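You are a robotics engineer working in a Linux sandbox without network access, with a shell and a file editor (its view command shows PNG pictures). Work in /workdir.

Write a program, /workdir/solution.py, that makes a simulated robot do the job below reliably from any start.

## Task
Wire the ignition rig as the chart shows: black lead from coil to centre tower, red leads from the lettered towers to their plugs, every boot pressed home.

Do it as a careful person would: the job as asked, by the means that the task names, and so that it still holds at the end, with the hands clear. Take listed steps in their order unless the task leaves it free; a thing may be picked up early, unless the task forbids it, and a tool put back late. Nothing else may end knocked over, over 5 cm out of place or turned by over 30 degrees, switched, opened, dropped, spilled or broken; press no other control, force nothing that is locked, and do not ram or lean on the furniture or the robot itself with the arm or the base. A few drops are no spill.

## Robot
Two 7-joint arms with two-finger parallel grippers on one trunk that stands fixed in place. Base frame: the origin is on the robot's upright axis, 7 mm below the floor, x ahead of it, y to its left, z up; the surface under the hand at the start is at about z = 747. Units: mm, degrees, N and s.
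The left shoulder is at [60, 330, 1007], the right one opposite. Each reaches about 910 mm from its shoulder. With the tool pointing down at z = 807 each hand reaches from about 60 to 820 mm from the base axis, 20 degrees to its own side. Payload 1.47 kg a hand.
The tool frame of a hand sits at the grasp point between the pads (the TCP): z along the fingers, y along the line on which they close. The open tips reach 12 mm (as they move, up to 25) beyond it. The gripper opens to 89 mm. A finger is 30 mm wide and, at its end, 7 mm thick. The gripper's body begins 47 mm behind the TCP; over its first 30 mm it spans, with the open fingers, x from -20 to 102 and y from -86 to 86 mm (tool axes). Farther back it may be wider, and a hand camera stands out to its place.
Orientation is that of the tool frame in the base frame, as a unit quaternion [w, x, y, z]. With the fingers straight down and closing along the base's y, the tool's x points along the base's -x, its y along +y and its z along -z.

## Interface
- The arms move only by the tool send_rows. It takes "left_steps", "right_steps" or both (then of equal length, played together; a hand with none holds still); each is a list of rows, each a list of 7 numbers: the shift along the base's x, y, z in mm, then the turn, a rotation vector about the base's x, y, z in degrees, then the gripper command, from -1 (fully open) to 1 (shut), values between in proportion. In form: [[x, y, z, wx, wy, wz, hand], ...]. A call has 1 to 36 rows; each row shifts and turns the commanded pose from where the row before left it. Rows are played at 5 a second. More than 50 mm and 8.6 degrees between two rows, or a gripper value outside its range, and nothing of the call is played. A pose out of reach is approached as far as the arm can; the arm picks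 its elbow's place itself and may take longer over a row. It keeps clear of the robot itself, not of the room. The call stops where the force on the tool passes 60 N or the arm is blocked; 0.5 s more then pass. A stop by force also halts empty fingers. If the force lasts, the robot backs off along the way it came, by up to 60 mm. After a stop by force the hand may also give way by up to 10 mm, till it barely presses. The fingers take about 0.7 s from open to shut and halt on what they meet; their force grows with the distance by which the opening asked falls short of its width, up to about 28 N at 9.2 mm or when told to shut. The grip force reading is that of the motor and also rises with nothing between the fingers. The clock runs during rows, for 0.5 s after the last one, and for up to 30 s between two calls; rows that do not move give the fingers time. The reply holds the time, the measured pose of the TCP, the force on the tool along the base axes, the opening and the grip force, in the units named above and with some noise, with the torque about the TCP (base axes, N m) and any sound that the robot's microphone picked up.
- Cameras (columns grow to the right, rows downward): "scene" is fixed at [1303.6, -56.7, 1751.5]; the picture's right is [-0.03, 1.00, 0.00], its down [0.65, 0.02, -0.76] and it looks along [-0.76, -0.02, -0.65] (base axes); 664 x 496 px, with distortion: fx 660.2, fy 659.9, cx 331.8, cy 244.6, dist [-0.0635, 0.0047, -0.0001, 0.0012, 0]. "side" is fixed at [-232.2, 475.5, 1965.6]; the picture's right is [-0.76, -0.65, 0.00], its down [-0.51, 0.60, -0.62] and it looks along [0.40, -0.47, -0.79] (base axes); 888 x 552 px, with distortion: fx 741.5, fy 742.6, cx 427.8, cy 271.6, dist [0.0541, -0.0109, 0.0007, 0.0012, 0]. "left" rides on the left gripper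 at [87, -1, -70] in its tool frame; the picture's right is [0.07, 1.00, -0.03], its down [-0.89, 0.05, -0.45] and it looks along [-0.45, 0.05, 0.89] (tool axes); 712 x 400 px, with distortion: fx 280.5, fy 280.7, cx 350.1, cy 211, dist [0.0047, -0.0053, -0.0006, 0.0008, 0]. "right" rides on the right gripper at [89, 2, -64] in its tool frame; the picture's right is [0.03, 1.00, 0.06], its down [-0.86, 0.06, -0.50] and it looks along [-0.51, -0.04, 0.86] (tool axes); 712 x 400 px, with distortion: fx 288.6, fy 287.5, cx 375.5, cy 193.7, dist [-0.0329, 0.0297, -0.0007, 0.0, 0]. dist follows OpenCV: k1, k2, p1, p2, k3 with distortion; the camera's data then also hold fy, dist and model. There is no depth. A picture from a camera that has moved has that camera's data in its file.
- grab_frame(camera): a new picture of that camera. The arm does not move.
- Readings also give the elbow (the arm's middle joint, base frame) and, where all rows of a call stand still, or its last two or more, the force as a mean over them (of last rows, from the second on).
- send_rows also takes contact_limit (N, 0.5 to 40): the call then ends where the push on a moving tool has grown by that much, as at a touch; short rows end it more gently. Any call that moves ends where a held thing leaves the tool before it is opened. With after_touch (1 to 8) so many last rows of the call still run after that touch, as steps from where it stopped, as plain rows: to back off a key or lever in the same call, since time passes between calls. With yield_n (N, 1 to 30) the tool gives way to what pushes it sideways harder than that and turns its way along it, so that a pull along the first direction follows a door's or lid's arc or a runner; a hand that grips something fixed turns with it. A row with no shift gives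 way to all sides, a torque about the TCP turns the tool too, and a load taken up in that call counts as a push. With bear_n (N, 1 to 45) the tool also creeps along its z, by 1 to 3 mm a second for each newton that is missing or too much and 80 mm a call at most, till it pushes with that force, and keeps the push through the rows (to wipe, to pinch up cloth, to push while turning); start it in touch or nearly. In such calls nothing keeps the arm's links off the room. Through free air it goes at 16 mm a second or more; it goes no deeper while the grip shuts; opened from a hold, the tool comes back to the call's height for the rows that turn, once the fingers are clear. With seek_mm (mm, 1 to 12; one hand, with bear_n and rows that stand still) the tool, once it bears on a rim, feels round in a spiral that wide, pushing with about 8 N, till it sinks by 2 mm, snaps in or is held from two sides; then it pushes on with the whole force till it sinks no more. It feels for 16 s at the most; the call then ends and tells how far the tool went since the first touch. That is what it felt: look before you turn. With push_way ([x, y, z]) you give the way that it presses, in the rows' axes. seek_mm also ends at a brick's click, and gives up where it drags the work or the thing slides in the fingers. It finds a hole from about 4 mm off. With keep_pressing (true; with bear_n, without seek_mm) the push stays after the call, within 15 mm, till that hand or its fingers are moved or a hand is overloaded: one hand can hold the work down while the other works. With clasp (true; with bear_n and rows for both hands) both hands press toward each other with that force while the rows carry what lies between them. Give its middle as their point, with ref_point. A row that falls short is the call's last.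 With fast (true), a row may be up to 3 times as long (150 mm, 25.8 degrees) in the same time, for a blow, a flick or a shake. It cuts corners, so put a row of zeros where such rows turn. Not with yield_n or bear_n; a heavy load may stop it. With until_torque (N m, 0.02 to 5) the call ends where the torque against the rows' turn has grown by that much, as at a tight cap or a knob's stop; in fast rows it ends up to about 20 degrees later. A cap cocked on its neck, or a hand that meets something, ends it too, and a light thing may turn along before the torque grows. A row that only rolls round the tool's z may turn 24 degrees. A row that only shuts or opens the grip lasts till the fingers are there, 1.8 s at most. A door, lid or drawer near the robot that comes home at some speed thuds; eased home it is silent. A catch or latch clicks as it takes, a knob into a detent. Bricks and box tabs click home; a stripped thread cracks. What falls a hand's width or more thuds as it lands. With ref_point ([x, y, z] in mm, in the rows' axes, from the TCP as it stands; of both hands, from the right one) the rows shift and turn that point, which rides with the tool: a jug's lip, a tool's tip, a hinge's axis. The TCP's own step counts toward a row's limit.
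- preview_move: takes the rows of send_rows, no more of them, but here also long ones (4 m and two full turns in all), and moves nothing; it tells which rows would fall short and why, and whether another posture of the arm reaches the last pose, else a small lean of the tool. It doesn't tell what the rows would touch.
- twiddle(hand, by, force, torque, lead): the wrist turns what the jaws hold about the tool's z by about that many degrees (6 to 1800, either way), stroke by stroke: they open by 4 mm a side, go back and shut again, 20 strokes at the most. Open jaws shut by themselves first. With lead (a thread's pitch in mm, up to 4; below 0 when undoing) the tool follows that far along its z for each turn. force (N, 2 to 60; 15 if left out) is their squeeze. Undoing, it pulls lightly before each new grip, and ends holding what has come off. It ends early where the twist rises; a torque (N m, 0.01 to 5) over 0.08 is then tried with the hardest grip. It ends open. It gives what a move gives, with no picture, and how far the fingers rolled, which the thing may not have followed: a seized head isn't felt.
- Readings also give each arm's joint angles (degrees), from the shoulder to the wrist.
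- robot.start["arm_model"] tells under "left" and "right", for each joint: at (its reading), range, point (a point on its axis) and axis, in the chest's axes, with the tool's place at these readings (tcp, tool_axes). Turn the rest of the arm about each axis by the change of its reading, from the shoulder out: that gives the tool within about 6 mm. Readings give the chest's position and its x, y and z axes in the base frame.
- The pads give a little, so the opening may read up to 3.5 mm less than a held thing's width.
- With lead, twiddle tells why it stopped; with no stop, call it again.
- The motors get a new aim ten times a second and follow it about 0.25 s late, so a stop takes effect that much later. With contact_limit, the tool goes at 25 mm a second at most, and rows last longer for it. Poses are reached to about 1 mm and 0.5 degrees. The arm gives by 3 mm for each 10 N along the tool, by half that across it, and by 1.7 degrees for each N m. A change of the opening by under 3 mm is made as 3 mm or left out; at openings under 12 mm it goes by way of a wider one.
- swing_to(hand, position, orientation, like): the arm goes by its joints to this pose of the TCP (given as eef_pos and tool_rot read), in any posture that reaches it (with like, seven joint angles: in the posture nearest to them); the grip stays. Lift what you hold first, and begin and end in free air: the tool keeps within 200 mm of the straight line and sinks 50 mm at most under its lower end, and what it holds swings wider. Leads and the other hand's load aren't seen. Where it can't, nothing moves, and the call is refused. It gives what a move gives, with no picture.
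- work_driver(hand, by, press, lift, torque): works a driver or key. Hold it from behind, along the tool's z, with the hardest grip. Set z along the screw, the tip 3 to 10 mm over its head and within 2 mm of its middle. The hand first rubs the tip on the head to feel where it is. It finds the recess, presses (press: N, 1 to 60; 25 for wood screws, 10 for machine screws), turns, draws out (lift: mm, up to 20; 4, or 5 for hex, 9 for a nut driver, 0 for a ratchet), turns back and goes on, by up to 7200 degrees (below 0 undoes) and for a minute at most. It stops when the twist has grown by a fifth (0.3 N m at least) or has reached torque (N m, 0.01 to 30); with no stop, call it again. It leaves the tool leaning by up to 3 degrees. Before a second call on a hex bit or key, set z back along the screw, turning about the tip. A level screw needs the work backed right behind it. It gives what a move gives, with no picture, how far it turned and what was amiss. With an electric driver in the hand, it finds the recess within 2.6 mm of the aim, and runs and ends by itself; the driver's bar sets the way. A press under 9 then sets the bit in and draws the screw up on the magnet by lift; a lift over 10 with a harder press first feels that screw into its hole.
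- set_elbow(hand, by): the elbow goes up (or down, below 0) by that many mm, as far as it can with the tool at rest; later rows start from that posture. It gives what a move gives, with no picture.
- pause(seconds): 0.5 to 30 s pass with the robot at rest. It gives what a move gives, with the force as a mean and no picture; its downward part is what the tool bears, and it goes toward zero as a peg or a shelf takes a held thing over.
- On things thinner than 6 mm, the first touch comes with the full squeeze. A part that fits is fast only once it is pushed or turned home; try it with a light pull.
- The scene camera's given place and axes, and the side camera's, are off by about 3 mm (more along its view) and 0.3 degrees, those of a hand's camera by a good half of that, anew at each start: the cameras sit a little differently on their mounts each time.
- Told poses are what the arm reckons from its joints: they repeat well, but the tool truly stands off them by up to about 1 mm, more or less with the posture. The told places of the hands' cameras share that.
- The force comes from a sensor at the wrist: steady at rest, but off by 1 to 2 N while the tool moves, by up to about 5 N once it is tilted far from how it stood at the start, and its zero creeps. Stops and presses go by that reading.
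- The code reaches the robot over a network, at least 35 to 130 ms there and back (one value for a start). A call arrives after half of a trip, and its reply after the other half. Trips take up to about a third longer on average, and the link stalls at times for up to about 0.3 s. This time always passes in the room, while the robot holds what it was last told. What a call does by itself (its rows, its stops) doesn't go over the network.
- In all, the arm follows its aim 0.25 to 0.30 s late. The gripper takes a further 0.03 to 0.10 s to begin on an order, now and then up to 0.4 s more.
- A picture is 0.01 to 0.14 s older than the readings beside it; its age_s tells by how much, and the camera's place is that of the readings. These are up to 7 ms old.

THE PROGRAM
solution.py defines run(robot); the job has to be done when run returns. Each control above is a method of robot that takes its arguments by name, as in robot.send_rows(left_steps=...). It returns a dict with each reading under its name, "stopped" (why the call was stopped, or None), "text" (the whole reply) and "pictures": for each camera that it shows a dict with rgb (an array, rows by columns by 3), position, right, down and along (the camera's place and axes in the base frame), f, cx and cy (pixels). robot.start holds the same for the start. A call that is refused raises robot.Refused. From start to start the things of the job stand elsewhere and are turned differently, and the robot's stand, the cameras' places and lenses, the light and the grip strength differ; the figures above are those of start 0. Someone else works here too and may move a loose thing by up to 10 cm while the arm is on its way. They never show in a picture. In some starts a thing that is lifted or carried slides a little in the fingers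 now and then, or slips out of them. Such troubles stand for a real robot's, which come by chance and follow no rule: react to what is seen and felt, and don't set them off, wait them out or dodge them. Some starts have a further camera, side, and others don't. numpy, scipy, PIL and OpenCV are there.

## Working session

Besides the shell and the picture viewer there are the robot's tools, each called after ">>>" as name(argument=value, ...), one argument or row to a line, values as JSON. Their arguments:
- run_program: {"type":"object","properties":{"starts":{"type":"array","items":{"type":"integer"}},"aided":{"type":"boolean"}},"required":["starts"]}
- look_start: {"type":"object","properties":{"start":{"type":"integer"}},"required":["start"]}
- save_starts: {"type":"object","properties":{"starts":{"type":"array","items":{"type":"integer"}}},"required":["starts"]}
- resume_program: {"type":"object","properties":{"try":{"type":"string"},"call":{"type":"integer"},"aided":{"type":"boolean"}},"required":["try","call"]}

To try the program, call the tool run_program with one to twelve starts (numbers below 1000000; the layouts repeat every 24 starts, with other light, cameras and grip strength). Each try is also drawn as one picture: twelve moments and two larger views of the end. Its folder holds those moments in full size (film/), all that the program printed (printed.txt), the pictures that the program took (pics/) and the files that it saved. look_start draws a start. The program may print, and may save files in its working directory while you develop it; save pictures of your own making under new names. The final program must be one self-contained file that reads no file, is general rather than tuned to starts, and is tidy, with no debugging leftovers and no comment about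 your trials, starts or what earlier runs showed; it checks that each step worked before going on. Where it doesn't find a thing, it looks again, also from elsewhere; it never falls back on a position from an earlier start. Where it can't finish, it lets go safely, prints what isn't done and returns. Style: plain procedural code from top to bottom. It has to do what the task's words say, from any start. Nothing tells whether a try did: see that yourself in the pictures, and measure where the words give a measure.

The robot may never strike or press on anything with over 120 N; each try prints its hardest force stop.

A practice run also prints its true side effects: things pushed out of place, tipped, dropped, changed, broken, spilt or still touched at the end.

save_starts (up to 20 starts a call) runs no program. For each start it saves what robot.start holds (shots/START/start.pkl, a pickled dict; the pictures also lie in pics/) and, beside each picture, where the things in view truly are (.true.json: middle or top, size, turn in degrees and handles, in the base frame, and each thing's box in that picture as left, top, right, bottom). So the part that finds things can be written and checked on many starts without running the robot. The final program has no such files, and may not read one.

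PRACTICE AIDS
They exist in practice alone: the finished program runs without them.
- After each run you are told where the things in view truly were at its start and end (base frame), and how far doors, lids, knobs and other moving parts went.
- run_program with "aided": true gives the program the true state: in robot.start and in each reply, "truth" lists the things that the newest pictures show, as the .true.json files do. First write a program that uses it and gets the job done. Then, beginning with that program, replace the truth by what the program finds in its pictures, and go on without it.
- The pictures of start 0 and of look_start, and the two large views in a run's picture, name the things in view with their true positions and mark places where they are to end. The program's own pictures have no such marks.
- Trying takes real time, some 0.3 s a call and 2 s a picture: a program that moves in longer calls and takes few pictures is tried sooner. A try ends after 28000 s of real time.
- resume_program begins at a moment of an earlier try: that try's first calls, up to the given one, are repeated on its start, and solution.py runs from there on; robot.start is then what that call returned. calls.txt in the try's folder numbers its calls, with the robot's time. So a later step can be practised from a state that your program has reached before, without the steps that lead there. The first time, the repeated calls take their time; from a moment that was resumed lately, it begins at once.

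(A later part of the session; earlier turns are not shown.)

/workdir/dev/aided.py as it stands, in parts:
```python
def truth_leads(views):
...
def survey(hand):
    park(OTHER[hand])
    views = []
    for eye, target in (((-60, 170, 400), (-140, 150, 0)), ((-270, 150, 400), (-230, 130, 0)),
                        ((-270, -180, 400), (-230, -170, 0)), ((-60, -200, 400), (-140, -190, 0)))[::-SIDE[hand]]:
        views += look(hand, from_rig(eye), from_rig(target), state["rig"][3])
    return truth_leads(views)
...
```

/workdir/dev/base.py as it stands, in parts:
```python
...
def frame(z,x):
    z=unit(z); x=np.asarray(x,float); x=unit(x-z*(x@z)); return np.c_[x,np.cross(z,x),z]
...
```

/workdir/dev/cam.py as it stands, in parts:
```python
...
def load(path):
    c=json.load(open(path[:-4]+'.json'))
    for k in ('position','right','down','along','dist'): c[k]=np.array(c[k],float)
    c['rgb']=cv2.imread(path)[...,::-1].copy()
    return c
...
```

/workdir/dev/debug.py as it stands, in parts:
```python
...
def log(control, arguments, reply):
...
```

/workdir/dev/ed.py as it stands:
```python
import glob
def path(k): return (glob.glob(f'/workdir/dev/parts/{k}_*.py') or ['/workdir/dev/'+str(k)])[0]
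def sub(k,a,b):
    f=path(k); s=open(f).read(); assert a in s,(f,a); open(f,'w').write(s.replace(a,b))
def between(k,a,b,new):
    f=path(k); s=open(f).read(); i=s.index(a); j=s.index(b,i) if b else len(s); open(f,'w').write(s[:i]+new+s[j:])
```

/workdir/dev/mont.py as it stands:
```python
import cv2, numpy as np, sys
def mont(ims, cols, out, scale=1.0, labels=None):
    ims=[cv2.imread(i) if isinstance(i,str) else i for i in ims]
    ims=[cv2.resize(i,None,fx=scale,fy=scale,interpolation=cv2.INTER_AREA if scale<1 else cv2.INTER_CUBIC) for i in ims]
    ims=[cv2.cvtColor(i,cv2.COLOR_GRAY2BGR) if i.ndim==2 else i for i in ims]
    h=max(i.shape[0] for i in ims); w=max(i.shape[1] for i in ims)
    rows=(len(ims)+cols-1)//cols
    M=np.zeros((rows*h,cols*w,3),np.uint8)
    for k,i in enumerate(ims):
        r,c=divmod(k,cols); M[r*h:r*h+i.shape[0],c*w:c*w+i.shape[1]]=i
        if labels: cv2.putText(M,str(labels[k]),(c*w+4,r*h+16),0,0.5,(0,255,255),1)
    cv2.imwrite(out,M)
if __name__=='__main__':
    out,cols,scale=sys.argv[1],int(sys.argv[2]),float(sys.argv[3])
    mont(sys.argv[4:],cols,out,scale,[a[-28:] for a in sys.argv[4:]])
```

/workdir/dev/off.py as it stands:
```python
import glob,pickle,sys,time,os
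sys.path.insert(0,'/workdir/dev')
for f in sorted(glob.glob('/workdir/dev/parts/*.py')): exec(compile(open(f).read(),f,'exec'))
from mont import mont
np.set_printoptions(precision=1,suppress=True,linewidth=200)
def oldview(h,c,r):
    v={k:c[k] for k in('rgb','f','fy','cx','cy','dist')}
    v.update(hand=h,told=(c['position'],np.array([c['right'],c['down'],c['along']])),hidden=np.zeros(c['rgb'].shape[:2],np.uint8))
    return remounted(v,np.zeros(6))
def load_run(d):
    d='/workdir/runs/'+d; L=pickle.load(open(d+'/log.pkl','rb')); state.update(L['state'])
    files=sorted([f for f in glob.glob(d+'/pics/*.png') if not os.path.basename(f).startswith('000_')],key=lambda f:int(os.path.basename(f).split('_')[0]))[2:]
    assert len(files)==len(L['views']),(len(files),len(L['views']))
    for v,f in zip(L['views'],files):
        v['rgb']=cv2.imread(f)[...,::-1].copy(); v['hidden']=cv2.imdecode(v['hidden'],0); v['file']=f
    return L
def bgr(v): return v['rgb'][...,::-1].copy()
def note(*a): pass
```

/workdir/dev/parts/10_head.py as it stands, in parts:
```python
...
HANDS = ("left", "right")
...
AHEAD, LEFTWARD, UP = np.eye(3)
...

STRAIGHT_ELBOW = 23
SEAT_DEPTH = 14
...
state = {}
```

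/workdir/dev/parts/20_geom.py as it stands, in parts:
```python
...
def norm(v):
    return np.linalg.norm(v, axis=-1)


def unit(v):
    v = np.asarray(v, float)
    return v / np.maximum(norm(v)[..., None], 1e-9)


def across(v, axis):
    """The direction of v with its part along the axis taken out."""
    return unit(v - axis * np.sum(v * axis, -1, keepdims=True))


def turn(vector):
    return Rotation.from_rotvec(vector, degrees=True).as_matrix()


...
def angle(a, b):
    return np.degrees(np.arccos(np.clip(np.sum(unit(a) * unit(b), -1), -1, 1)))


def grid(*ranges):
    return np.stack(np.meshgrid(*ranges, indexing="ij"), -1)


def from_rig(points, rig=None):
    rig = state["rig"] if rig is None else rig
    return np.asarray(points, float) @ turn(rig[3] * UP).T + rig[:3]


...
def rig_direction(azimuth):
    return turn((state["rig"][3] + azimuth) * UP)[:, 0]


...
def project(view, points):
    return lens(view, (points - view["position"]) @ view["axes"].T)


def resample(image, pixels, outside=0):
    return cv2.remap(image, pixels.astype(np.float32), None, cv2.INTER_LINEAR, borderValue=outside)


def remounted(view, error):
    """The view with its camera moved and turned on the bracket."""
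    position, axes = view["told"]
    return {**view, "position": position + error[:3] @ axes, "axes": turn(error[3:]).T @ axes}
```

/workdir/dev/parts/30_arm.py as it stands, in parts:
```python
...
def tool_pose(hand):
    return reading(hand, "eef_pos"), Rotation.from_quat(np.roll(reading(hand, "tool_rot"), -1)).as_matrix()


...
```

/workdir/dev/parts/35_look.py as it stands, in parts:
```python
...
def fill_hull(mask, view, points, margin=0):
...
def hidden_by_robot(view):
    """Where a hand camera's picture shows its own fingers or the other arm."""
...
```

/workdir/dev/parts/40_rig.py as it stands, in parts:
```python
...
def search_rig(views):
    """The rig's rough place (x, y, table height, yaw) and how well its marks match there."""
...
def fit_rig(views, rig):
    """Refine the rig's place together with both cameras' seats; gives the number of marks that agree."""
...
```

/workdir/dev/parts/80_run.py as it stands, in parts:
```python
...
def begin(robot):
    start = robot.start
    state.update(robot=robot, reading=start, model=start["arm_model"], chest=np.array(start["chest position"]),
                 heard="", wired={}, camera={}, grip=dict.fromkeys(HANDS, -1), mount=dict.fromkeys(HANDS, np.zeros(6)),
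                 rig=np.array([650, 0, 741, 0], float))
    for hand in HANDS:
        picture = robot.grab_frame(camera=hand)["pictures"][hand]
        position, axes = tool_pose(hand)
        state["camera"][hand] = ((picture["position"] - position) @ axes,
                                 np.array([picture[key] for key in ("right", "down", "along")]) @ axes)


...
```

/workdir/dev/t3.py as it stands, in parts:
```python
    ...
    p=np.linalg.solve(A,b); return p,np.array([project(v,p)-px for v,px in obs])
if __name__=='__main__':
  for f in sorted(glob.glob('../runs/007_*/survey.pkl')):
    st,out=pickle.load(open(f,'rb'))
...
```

View /workdir/v/a.png

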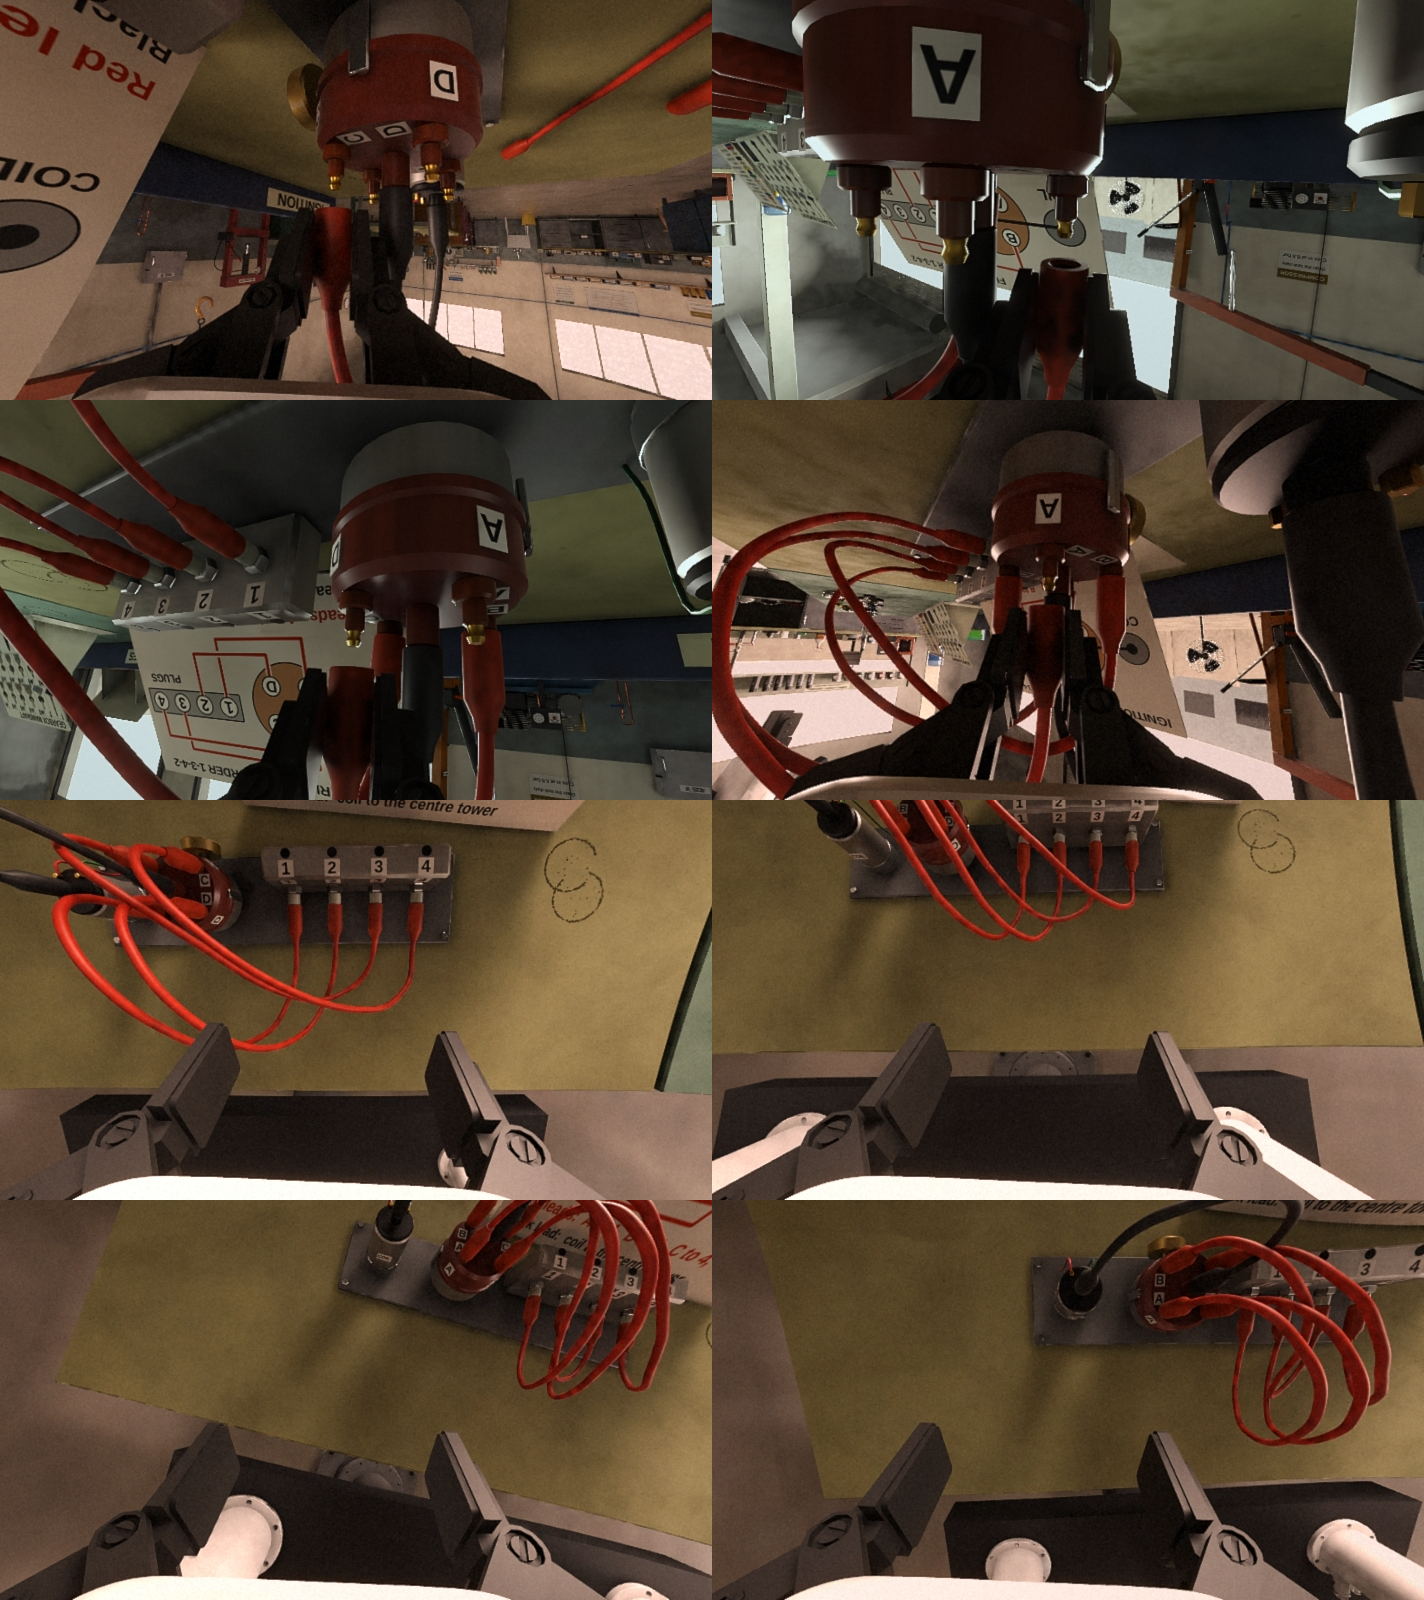

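```bash
cd /workdir/dev; cat > t7.py <<'E'
from off import *
import json
exec(open('aided.py').read().split('def close_boot')[0])
np.set_printoptions(precision=2)
for s in range(23):
    if s==12: continue
    st=pickle.load(open(f'../shots/{s}/start.pkl','rb'))
    o=[]
    for h in HANDS:
        v=oldview(h,st['pictures'][h],st); v['truth']=json.load(open(f'../shots/{s}/pics/000_{h}.true.json'))['things']
        ls=truth_leads([v]); im=v['rgb'].astype(np.float32)
        def col(P):
            c=resample(im,project(v,np.array(P))[None])[0]; c=c[c.sum(1)>0]; return np.median(c,0) if len(c) else np.ones(3)
        R=[l[1] for l in ls if l[0]=='red']; B=[l[1] for l in ls if l[0]=='bla']
        if not R or not B: continue
        b=col([m-a*t for m,a in R for t in(8,14,20)]); c=col([m-a*t for m,a in R for t in(52,56,60)]); t=col([m+a*t for m,a in R for t in(10,15,20)]); k=col([m-a*t for m,a in B for t in(8,14,20)])
        f=lambda c:(c[0]-c[1])/(c[0]+c[1]); g=lambda c:(c[2]-c[1])/(c[0]-c[1])
        o.append(f'boot{b.astype(int)} {f(b):.2f} {g(b):.2f} cab {f(c):.2f} {g(c):.2f} tab{t.astype(int)} {f(t):.2f} blk {k[0]:.0f}')
    print(s,' | '.join(o))
E
python3 t7.py; python3 - <<'E'
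from off import *
exec(open('aided.py').read().split('def close_boot')[0])
ims=[]
for d in ['010_start15','010_start4','010_start6','010_start2']:
    L=load_run(d)
    for v in [v for v in L['views'] if 'close_views' in v['where']][:8:2]:
        v=remounted(v,state['mount'][v['hand']])
        m,a=min([l[1] for l in truth_leads([v])],key=lambda b:norm(b[0]-v['tool'][0]-100*v['tool'][1][:,2]))
        w=unit(np.cross(a,v['position']-m)); g=grid(np.arange(-10,70,.2),np.arange(-20,20,.2))
        im=resample(bgr(v),project(v,m-g[...,:1]*a+g[...,1:]*w)); im=cv2.convertScaleAbs(im,alpha=1.5)
        im[::50,::5]=255; im[::5,::50]=255; ims.append(im)
mont(ims,8,'../v/a.png')
E
```

```text
0 boot[164  29  26] 0.69 -0.02 cab 0.50 -0.06 tab[121  97  49] 0.11 blk 45 | boot[146  37  31] 0.59 -0.05 cab 0.43 -0.10 tab[115 102  49] 0.06 blk 22
1 boot[125  30  26] 0.61 -0.04 cab 0.32 -0.23 tab[100  78  58] 0.13 blk 28 | boot[129  27  24] 0.65 -0.04 cab 0.55 -0.21 tab[137 119  84] 0.07 blk 29
2 boot[149  46  39] 0.52 -0.08 cab 0.45 -0.08 tab[99 77 53] 0.12 blk 28 | boot[1 1 1] 0.00 nan cab 0.00 nan tab[1 1 1] 0.00 blk 35
3 boot[129  25  16] 0.67 -0.09 cab 0.70 -0.02 tab[108  80  59] 0.15 blk 22 | boot[96 21  8] 0.64 -0.17 cab 0.60 -0.14 tab[124 103  75] 0.09 blk 26
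4 boot[123  37  37] 0.54 0.00 cab 0.29 -0.20 tab[111 102  71] 0.04 blk 25 | boot[116  32  38] 0.56 0.07 cab 0.47 -0.08 tab[111 101  77] 0.05 blk 28
5 boot[139  31  28] 0.63 -0.03 cab 0.50 -0.07 tab[119 115  87] 0.02 blk 26 | boot[121  37  30] 0.52 -0.09 cab 0.39 -0.13 tab[124 116  91] 0.03 blk 22
6 boot[112  33  27] 0.54 -0.08 cab 0.33 -0.18 tab[92 68 50] 0.15 blk 20 | boot[95 25 14] 0.58 -0.15 cab 0.54 -0.17 tab[95 84 63] 0.06 blk 18
7 boot[187  51  44] 0.57 -0.04 cab 0.35 -0.13 tab[130  96  62] 0.15 blk 35 | boot[137  34  22] 0.60 -0.11 cab 0.46 -0.18 tab[102  90  55] 0.06 blk 25
8 boot[157  82  76] 0.31 -0.09 cab 0.13 -0.87 tab[114 103  77] 0.05 blk 46 | boot[117  25  30] 0.64 0.05 cab 0.57 -0.10 tab[133 113  90] 0.08 blk 23
9 boot[162  37  19] 0.63 -0.14 cab 0.26 -0.51 tab[126 101  65] 0.11 blk 35 | boot[141  37  21] 0.58 -0.16 cab 0.45 -0.24 tab[146 130  90] 0.06 blk 28
10 boot[140  32  22] 0.62 -0.09 cab 0.37 -0.20 tab[135  48  39] 0.48 blk 30 | boot[155  71  55] 0.37 -0.19 cab 0.20 -0.49 tab[86 83 59] 0.02 blk 29
11 boot[143  55  40] 0.44 -0.17 cab 0.17 -0.50 tab[126 108  81] 0.08 blk 27 | boot[179  47  40] 0.58 -0.06 cab 0.23 -0.38 tab[140 118  88] 0.09 blk 39
13 boot[102  22  18] 0.65 -0.05 cab 0.62 -0.19 tab[122  82  58] 0.19 blk 17 | boot[157  38  36] 0.61 -0.02 cab 0.36 -0.35 tab[124  68  49] 0.29 blk 29
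14 boot[101  21  20] 0.66 -0.01 cab 0.62 -0.00 tab[94 75 57] 0.11 blk 17 | boot[126  31  24] 0.60 -0.06 cab 0.52 -0.08 tab[126 109  84] 0.07 blk 26
15 boot[150  39  22] 0.59 -0.15 cab 0.40 -0.27 tab[89 68 37] 0.13 blk 38 | boot[119  36  24] 0.54 -0.14 cab 0.22 -0.71 tab[69 67 41] 0.01 blk 20
16 boot[111  33  33] 0.54 -0.00 cab 0.20 -0.11 tab[64 61 50] 0.03 blk 24 | boot[82 20 22] 0.60 0.04 cab 0.51 -0.08 tab[86 80 65] 0.04 blk 17
17 boot[148  43  38] 0.55 -0.05 cab 0.40 -0.06 tab[123 111  86] 0.05 blk 41 | boot[167  57  54] 0.49 -0.03 cab 0.46 -0.02 tab[151 140 106] 0.04 blk 33
18 boot[119  31  27] 0.58 -0.04 cab 0.50 0.01 tab[99 77 65] 0.12 blk 21 | boot[120  32  27] 0.58 -0.06 cab 0.57 -0.01 tab[103  81  63] 0.12 blk 39
19 boot[129  35  26] 0.57 -0.10 cab 0.25 -0.45 tab[94 81 56] 0.07 blk 32 | boot[139  43  40] 0.52 -0.04 cab 0.40 -0.16 tab[135 113  80] 0.09 blk 32
20 boot[149  39  29] 0.58 -0.09 cab 0.47 -0.10 tab[124 107  87] 0.07 blk 28 | boot[150  45  49] 0.53 0.03 cab 0.33 -0.06 tab[153 128 101] 0.09 blk 32
21 boot[96 23 16] 0.61 -0.09 cab 0.60 -0.08 tab[88 63 42] 0.16 blk 18 | boot[105  21  21] 0.66 -0.00 cab 0.62 -0.03 tab[75 69 37] 0.04 blk 25
22 boot[82 24 21] 0.54 -0.05 cab 0.54 -0.01 tab[77 63 51] 0.10 blk 15 | boot[128  35  23] 0.57 -0.13 cab 0.49 -0.13 tab[100  82  60] 0.10 blk 21/workdir/dev/t7.py:17: RuntimeWarning: invalid value encountered in scalar divide
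  f=lambda c:(c[0]-c[1])/(c[0]+c[1]); g=lambda c:(c[2]-c[1])/(c[0]-c[1])
```

View /workdir/v/a.png

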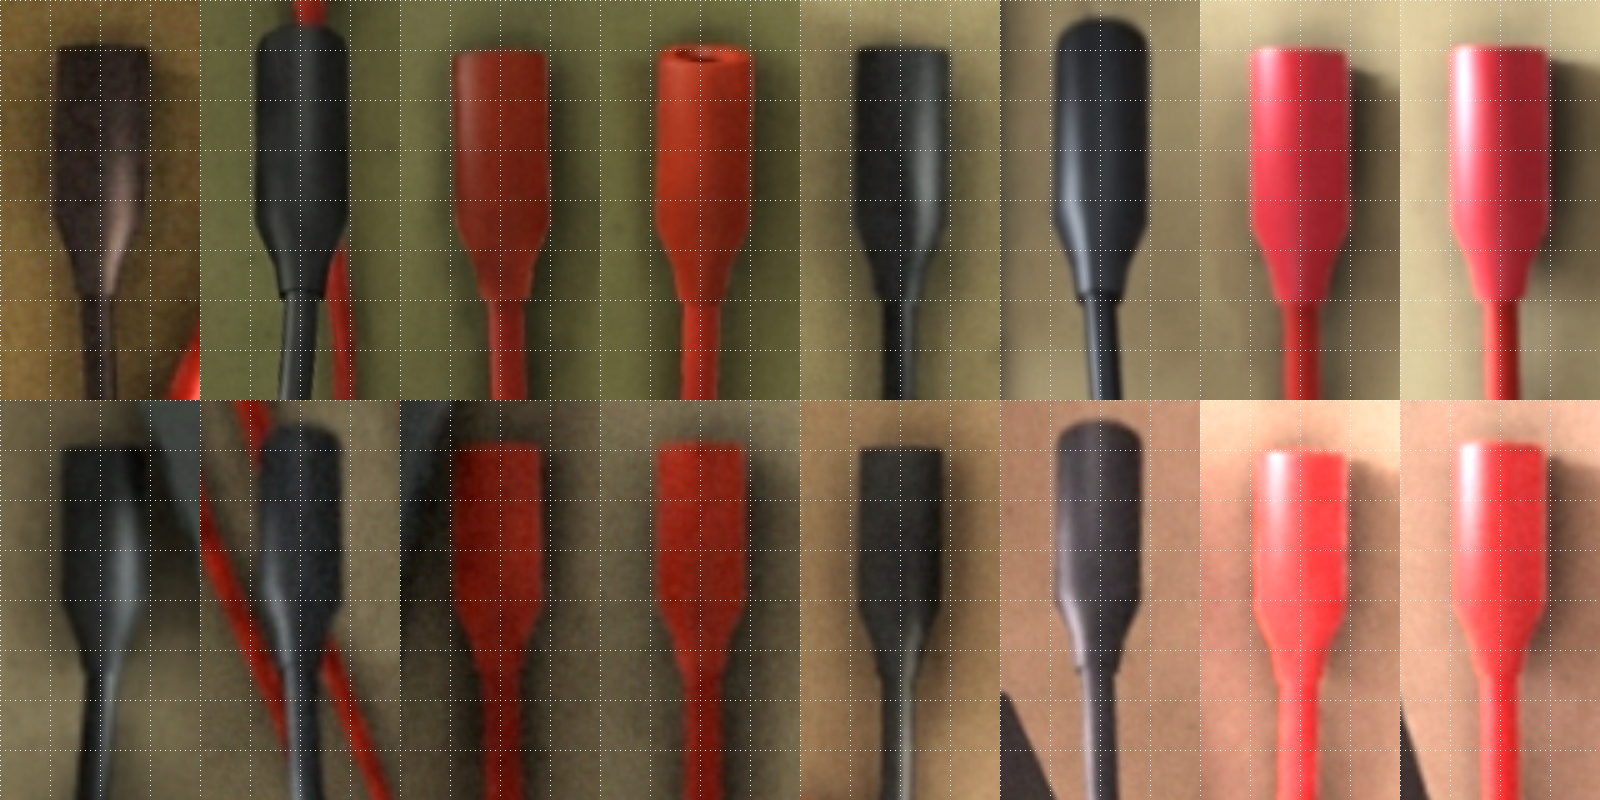

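```bash
cd /workdir/dev; cat > parts/50_leads.py <<'E'
# ---------------------------------------------------------------- finding boots and cables

def hidden_by_rig(view):
    mask, rim = view["hidden"].copy(), turn(np.arange(0, 360, 20)[:, None] * UP)[:, 0]
    drums = [np.vstack([rim * radius + (0, v, z) for radius, z in levels])
             for v, levels in ((0, ((44, 10), (52, 55), (52, 95), (40, 122))), (125, ((30, 10), (30, 104))))]
    for body in drums + [grid((12, 50), (-95, -320), (6, 90)).reshape(-1, 3)]:
        fill_hull(mask, view, from_rig(body), 1)
    return mask


def shaded(view):
    """The view with, for each colour of lead, an image of how lead-like and whether visible its pixels are."""
    rgb = cv2.GaussianBlur(view["rgb"].astype(np.float32), (0, 0), 0.7)
    seen = 1 - hidden_by_rig(view).astype(np.float32)
    red, green, blue = np.moveaxis(rgb, -1, 0)
    cues = np.dstack([(red - 1.5 * green + 0.5 * blue) / (red + green + 10),
                      (blue - red) / (red + blue + 10), -np.log(red + 6), seen])
    table = np.r_[grid(range(-330, -80, 10), range(-450, 220, 10), [0]).reshape(-1, 3),
                  grid(range(-330, 150, 10), range(220, 500, 10), [0]).reshape(-1, 3)]
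    samples = resample(cues, project(view, from_rig(table))[None])[0]
    samples = samples[samples[:, 3] == 1]
    redness, greyness, darkness, _ = np.moveaxis(cues - np.median(samples if len(samples) > 30 else cues[::9, ::9].reshape(-1, 4), 0), -1, 0)
    return {**view, "red": np.dstack([np.clip((redness - 0.07) / 0.33, 0, 1), seen]),
            "black": np.dstack([np.clip(greyness / 0.5, 0, 0.4) + np.clip(darkness / 2.2, 0, 0.9), seen])}


def boot_scores(views, colour, boots, lengths, margin):
    """How well the outlines of these boots (mouth, axis) match the pictures, at most 1."""
    along, radius = np.tile(BOOT_PROFILE, 2)
    count = len(along) // 2
    face = np.linspace(-0.7, 0.7, 5)
    outward = np.r_[np.ones(count), -np.ones(count), 0 * face][:, None]
    lateral = np.r_[radius * outward[:-5, 0], face * radius[0]][:, None]
    bulge = np.r_[0 * along, np.sqrt(1 - face ** 2) * radius[0]][:, None]
    along = np.r_[along, 0 * face][:, None]
    weights = np.r_[np.full(2 * count, 0.36 / count), np.full(5, 0.28 / 5)]
    mouths, axes, lengths = boots[:, :1], boots[:, 1:], np.reshape(lengths, (-1, 1, 1))
    total, share = 0, 0
    for view in views:
        sight = view["position"] - (mouths - 15 * axes)
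        reach = np.maximum(margin, 0.7 * norm(sight)[..., None] / view["f"])
        sight = unit(sight)
        side, onward = unit(np.cross(axes, sight)), across(axes, sight)
        outline = mouths + lengths * (lateral * side - along * axes + bulge * abs(np.sum(axes * sight, -1, keepdims=True)) * onward)
        normal = reach * (outward * side + (outward == 0) * onward)
        inner, outer = (resample(view[colour], project(view, outline + sign * normal)) for sign in (-1, 1))
        edges = np.tanh(CONTRAST[colour] * (inner - outer)[..., 0]) - np.maximum(0.4 - inner[..., 0], 0) * 2
        visible = weights * inner[..., 1] * outer[..., 1]
        total, share = total + np.sum(edges * visible, -1), share + visible.sum(-1)
    return total / np.maximum(share + 0.1, min(len(views), 2))


def refine_boots(views, colour, boots, rounds, sizing=0.0):
    """Fit each boot by a shrinking random search; gives the boots, their lengths and their scores."""
    random, trials = np.random.default_rng(0), 60
    lengths = np.full(len(boots), state["boot length"])
    for spread in np.geomspace(2.5, 0.4, rounds):
        noise = random.normal(size=(len(boots), trials, 7)) * spread
        axes = unit(boots[:, None, 1] + noise[..., 3:6] * (0.04, 0.04, 0.08))
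        mouths = boots[:, None, 0] + 20 * (axes - boots[:, None, 1]) + noise[..., :3] * (0.7, 0.7, 1.5)
        tried, sizes = np.stack([mouths, axes], 2), np.clip(lengths[:, None] + sizing * noise[..., 6], 41, 53)
        scores = boot_scores(views, colour, tried.reshape(-1, 2, 3), sizes, max(spread, 0.8)).reshape(-1, trials)
        best = np.arange(len(boots))[:, None], np.argsort(-scores)[:, :8]
        boots, lengths = tried[best].mean(1), sizes[best].mean(1)
        boots[:, 1] = unit(boots[:, 1])
    return boots, lengths, boot_scores(views, colour, boots, lengths, 2.0)


def distinct(boots, scores, apart, most):
    """Indices of the best boots, leaving out those that nearly repeat a better one."""
    marks = np.concatenate([boots[:, 0] - 10 * boots[:, 1], boots[:, 0] - 22 * boots[:, 1]], 1) / np.sqrt(2)
    kept, rest = [], np.argsort(-scores)
    while len(rest) and len(kept) < most:
        kept.append(rest[0])
        rest = rest[norm(marks[rest] - marks[rest[0]]) > apart]
    return kept


def boot_template(yaw, pitch):
    place = grid(*[np.arange(-40, 41, pitch)] * 2) @ turn(yaw * UP)[:2, :2]
    along = (20 - place[..., 0]) / state["boot length"]
    outside = np.maximum(abs(place[..., 1]) - state["boot length"] * np.interp(along, *BOOT_PROFILE), place[..., 0] - 20)
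    inner, outer = (np.exp(-((outside - offset) / 2.5) ** 2) * (along < 1.2) for offset in (-2.5, 3))
    return (inner / inner.sum() - outer / outer.sum()).astype(np.float32)


def boot_guesses(view, colour, low, high, most):
    """Boots that one picture suggests between these corners of the rig's frame."""
    pitch, yaws, guesses = 2.0, np.arange(0, 360, 15), []
    templates = [boot_template(yaw, pitch) for yaw in yaws]
    for height in np.arange(low[2] + 15, high[2], 50):
        points = from_rig(grid(np.arange(low[0], high[0], pitch), np.arange(low[1], high[1], pitch), [height])[:, :, 0])
        image = resample(view[colour], project(view, points)).prod(-1)
        matches = np.array([cv2.filter2D(image, -1, template) for template in templates])
        match = matches.max(0)
        peaks = np.flatnonzero((match == cv2.dilate(match, np.ones((7, 7)))) & (match > 0.1))
        for peak in peaks[np.argsort(-match.flat[peaks])[:most]]:
            point, fits = points.reshape(-1, 3)[peak], matches.reshape(len(yaws), -1)[:, peak]
            ray = (view["position"] - point) / (view["position"] - point)[2]
            flat = rig_direction(yaws[fits.argmax()])
            axes = unit([sign * flat + slope * UP for sign in (1, -1) for slope in (0, -0.5, -1.3)])
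            guesses += [np.stack([point + rise * ray + 20 * axes, axes], 1) for rise in range(-21, 25, 7)]
    return guesses


def find_boots(views, colour, low, high, most=20):
    """The boots seen between these corners of the rig's frame, best first, and their scores."""
    guesses = sum((boot_guesses(view, colour, low, high, most) for view in views), [])
    if not guesses:
        return np.zeros((0, 2, 3)), np.zeros(0)
    boots = np.concatenate(guesses)
    scores = np.concatenate([boot_scores(views, colour, part, state["boot length"], 2.5) for part in np.array_split(boots, 10)])
    boots, _, scores = refine_boots(views, colour, boots[distinct(boots, scores, 8, 2 * most)], 10)
    kept = distinct(boots, scores, 13, most)
    return boots[kept], scores[kept]


def redness_at(views, points):
    """How well the views agree that a red lead passes through these points, from 0 to 1."""
    samples = np.array([resample(view["red"], project(view, points)) for view in views])
    miss = (1 - samples[..., 0]) ** 2 * samples[..., 1]
    return 1 - np.sqrt((miss.sum(0) + 0.03) / (samples[..., 1].sum(0) + 0.15))


def trace_cable(views, boot, ends):
    """Follow the red cable from a boot: for each of the ends, the cost of the best way to it, and that way."""
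    step, count = 10.0, round(RED_CABLE / 10) + 4
    rings = [(0, 0)] + [(bend * np.cos(a), bend * np.sin(a)) for bend, n in ((0.1, 6), (0.23, 8), (0.42, 8))
                        for a in np.arange(n) * 2 * np.pi / n]
    bends = np.array(rings)
    tails = ends[:, 0] - state["boot length"] * ends[:, 1]
    ways, headings, costs = (boot[0] - state["boot length"] * boot[1])[None, None], -boot[1:], np.zeros(1)
    best_costs, best_ways = np.full(len(ends), 99.0), [ways[0]] * len(ends)
    for done in range(1, count + 1):
        side = unit(np.cross(headings, UP + 1e-3))
        headings = unit(headings[:, None] + bends @ np.stack([side, np.cross(headings, side)], 1))
        points = ways[:, -1:] + step * headings
        costs = (costs[:, None] + 1 - redness_at(views, points) + 4 * norm(bends) ** 2).ravel()
        order = np.argsort(costs)[:6000]
        points, headings = points.reshape(-1, 3), headings.reshape(-1, 3)
        cells = np.floor(np.c_[points[order] / 4, headings[order] / 0.25]) @ (1e10, 1e7, 1e4, 1e2, 1e1, 1)
        order = order[np.sort(np.unique(cells, return_index=True)[1])]
        regions = np.unique(np.floor(points[order] / 16) @ (1e4, 1e2, 1), return_inverse=True)[1]
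        grouped = np.argsort(regions, kind="stable")
        rank = np.arange(len(order)) - np.searchsorted(regions[grouped], regions[grouped])
        order = order[np.sort(grouped[rank < 10])][:500]
        ways = np.concatenate([ways[order // len(bends)], points[order, None]], 1)
        headings, costs = headings[order], costs[order]
        if done >= count - 8:
            gaps = tails[:, None] - ways[:, -1]
            ahead = np.sum(gaps * headings, -1)
            totals = (costs + (norm(gaps - ahead[..., None] * headings) / 5) ** 2 + (ahead / 12) ** 2
                      + 4 * norm(ends[:, 1:] - headings) ** 2 + ((done * step + ahead - RED_CABLE) / 10) ** 2)
            for end in np.flatnonzero(totals.min(1) < best_costs):
                best_costs[end], best_ways[end] = totals[end].min(), ways[totals[end].argmin()]
    return best_costs, best_ways


E
python3 - <<'E'
from ed import *
sub(10,'STRAIGHT_ELBOW','''# A boot's radius along its length, both in boot lengths; it runs on into the cable.
BOOT_PROFILE = np.array([(0.06, 0.2, 0.35, 0.5, 0.63, 0.76, 0.85, 0.95, 1.08, 1.22),
                         (0.19, 0.19, 0.19, 0.19, 0.19, 0.163, 0.132, 0.105, 0.078, 0.078)])
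RED_CABLE = 472
CONTRAST = {"red": 1.6, "black": 3.0}

STRAIGHT_ELBOW''')
E
cat > t8.py <<'E'
from off import *
exec(open('aided.py').read().split('def close_boot')[0])
def sets():
    for f in sorted(glob.glob('../runs/007_*/survey.pkl')):
        st,out=pickle.load(open(f,'rb')); views=[]
        state.update(model=st['arm_model'],chest=np.array(st['chest position']),camera={},mount=dict.fromkeys(HANDS,np.zeros(6)),rig=np.array([600,0,741,0.]),wired={})
        for h in HANDS:
            state['reading']=st; p,R=tool_pose(h); c=st['pictures'][h]; state['camera'][h]=((c['position']-p)@R,np.array([c['right'],c['down'],c['along']])@R)
        for h,c,r,t in out:
            v=oldview(h,c,r); state['reading']=r; v['hidden']=hidden_by_robot(v); v['truth']=t; views.append(v)
        cf=f+'.rig'
        if not os.path.exists(cf):
            rig,sc=search_rig([views[i] for i in(1,4,5)]); pickle.dump(fit_rig(views,rig),open(cf,'wb'))
        state['rig'],state['mount'],_=pickle.load(open(cf,'rb'))
        yield f[8:-11],[remounted(v,state['mount'][v['hand']]) for v in [views[i] for i in(0,2,4,5,6)]]
def report(views,colour):
    T=[l[1] for l in truth_leads(views) if l[0]==colour[:3]]
    t=time.time(); B,S=find_boots(views,colour,(-480,-540,0),(80,480,130),20 if colour=='red' else 8); o=[]
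    for b,s in zip(B,S):
        e=[norm(b[0]-x[0]) for x in T]; i=np.argmin(e)
        if e[i]<9 and angle(b[1],T[i][1])<40: o.append(f'{s:.2f}({e[i]:.0f},{angle(b[1],T[i][1]):.0f})')
        elif s>0.35: o.append(f'X{s:.2f}')
    print('  ',colour,len(T),*o[:len(T)+4],f'{time.time()-t:.1f}s'); return B,S
if __name__=='__main__':
  for name,views in sets():
    state['boot length']=46.5; views=[shaded(v) for v in views]; print(name)
    report(views,'black'); B,S=report(views,'red'); B=B[:9]
    t=time.time(); C=np.array([trace_cable(views,b,B)[0] for b in B]); print('   trace',*[f'{i}>{c.argmin()}:{np.sort(c)[0]:.0f}/{np.sort(c)[1]:.0f}' for i,c in enumerate(C)],f'{time.time()-t:.1f}s')
E
python3 t8.py
```

```text
007_start0
   black 2 0.86(5,5) 0.82(4,2) X0.52 X0.51 X0.49 X0.46 2.5s
   red 8 0.70(5,5) 0.68(3,5) 0.68(5,8) 0.67(5,7) 0.66(6,8) 0.61(8,9) 0.60(5,4) X0.57 X0.51 X0.49 X0.47 X0.46 2.9s
   trace 0>6:5/72 1>4:5/99 2>5:6/99 3>7:6/51 4>1:5/99 5>2:7/85 6>0:5/59 7>3:6/73 8>0:99/99 1.3s
007_start1
   black 2 0.82(4,1) 0.75(3,4) X0.58 X0.52 X0.48 X0.48 2.4s
   red 8 0.83(3,2) 0.80(2,3) 0.79(4,5) 0.76(5,5) 0.74(3,4) 0.72(3,2) 0.70(2,3) 0.62(5,6) X0.49 X0.43 X0.41 X0.41 2.8s
   trace 0>1:10/99 1>0:10/99 2>6:7/20 3>5:8/54 4>7:8/28 5>3:8/54 6>2:7/89 7>4:8/34 8>4:28/99 1.2s
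007_start13
   black 2 0.88(2,1) 0.80(4,3) X0.57 X0.57 X0.38 2.4s
   red 8 0.79(2,1) 0.78(3,3) 0.78(2,3) 0.70(5,4) 0.68(3,6) 0.68(5,3) X0.62 X0.60 0.58(2,4) 0.54(3,4) X0.46 X0.43 2.8s
   trace 0>5:10/99 1>8:7/99 2>3:10/31 3>2:9/99 4>0:99/99 5>0:10/11 6>0:99/99 7>5:11/99 8>1:7/99 1.4s
007_start15
   black 2 0.82(4,1) 0.80(5,2) X0.47 X0.46 X0.42 X0.39 2.4s
   red 8 0.77(5,3) 0.77(6,8) 0.76(6,7) 0.75(4,6) 0.75(4,3) 0.73(4,4) 0.67(5,7) 0.64(5,7) X0.60 X0.47 X0.47 X0.46 2.8s
   trace 0>1:6/8 1>0:6/99 2>7:6/30 3>5:5/93 4>6:5/25 5>3:5/44 6>4:5/41 7>2:6/93 8>0:8/99 1.4s
007_start16
   black 2 0.70(3,1) 0.61(3,1) X0.40 X0.39 2.6s
   red 8 0.72(3,2) 0.72(4,2) 0.72(4,7) 0.71(5,6) 0.71(4,4) 0.63(5,2) 0.57(5,2) 0.53(1,1) X0.46 X0.44 X0.42 X0.41 2.9s
   trace 0>5:6/13 1>6:6/10 2>4:14/99 3>7:4/99 4>2:15/78 5>0:6/10 6>1:9/16 7>3:4/26 8>0:34/63 1.3s
007_start18
   black 2 0.69(5,2) X0.48 X0.46 X0.41 X0.41 X0.37 2.4s
   red 8 0.77(4,3) 0.76(7,6) 0.76(6,5) 0.75(8,9) 0.71(4,4) 0.67(4,4) 0.64(5,3) 0.52(5,12) X0.44 X0.41 X0.41 X0.40 2.9s
   trace 0>2:6/99 1>4:7/33 2>0:6/99 3>5:7/9 4>3:7/8 5>3:7/33 6>7:10/44 7>6:7/99 8>0:99/99 1.4s
007_start21
   black 2 0.76(3,4) X0.51 X0.48 X0.43 X0.43 X0.39 2.4s
   red 8 0.82(1,2) 0.81(2,4) 0.80(1,4) 0.79(4,3) 0.78(3,3) 0.77(2,4) 0.77(4,1) 0.56(1,4) X0.47 X0.44 X0.43 X0.42 2.8s
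   trace 0>4:6/99 1>3:6/99 2>5:6/14 3>1:6/99 4>0:6/99 5>2:6/99 6>7:5/99 7>6:5/99 8>2:14/99 1.2s
007_start4
   black 2 0.87(3,2) 0.80(4,1) X0.55 X0.50 X0.42 2.5s
   red 8 0.78(4,6) 0.76(4,6) 0.75(3,2) 0.74(3,4) 0.73(4,5) 0.73(4,3) 0.72(3,1) 0.59(3,2) X0.48 X0.45 X0.44 X0.43 2.9s
   trace 0>2:4/99 1>6:4/9 2>0:4/35 3>5:5/71 4>7:5/24 5>3:5/99 6>1:5/43 7>4:5/9 8>4:71/99 1.3s
007_start6
   black 2 0.69(4,6) X0.46 X0.38 X0.35 2.4s
   red 8 0.83(4,3) 0.82(3,2) 0.81(2,1) 0.78(2,3) 0.77(4,2) 0.77(4,2) 0.77(2,1) 0.77(4,2) X0.43 X0.40 X0.39 X0.39 2.8s
   trace 0>4:8/99 1>5:6/99 2>7:7/70 3>6:8/99 4>0:7/20 5>1:6/41 6>3:8/80 7>2:7/93 8>0:99/99 1.3s
```

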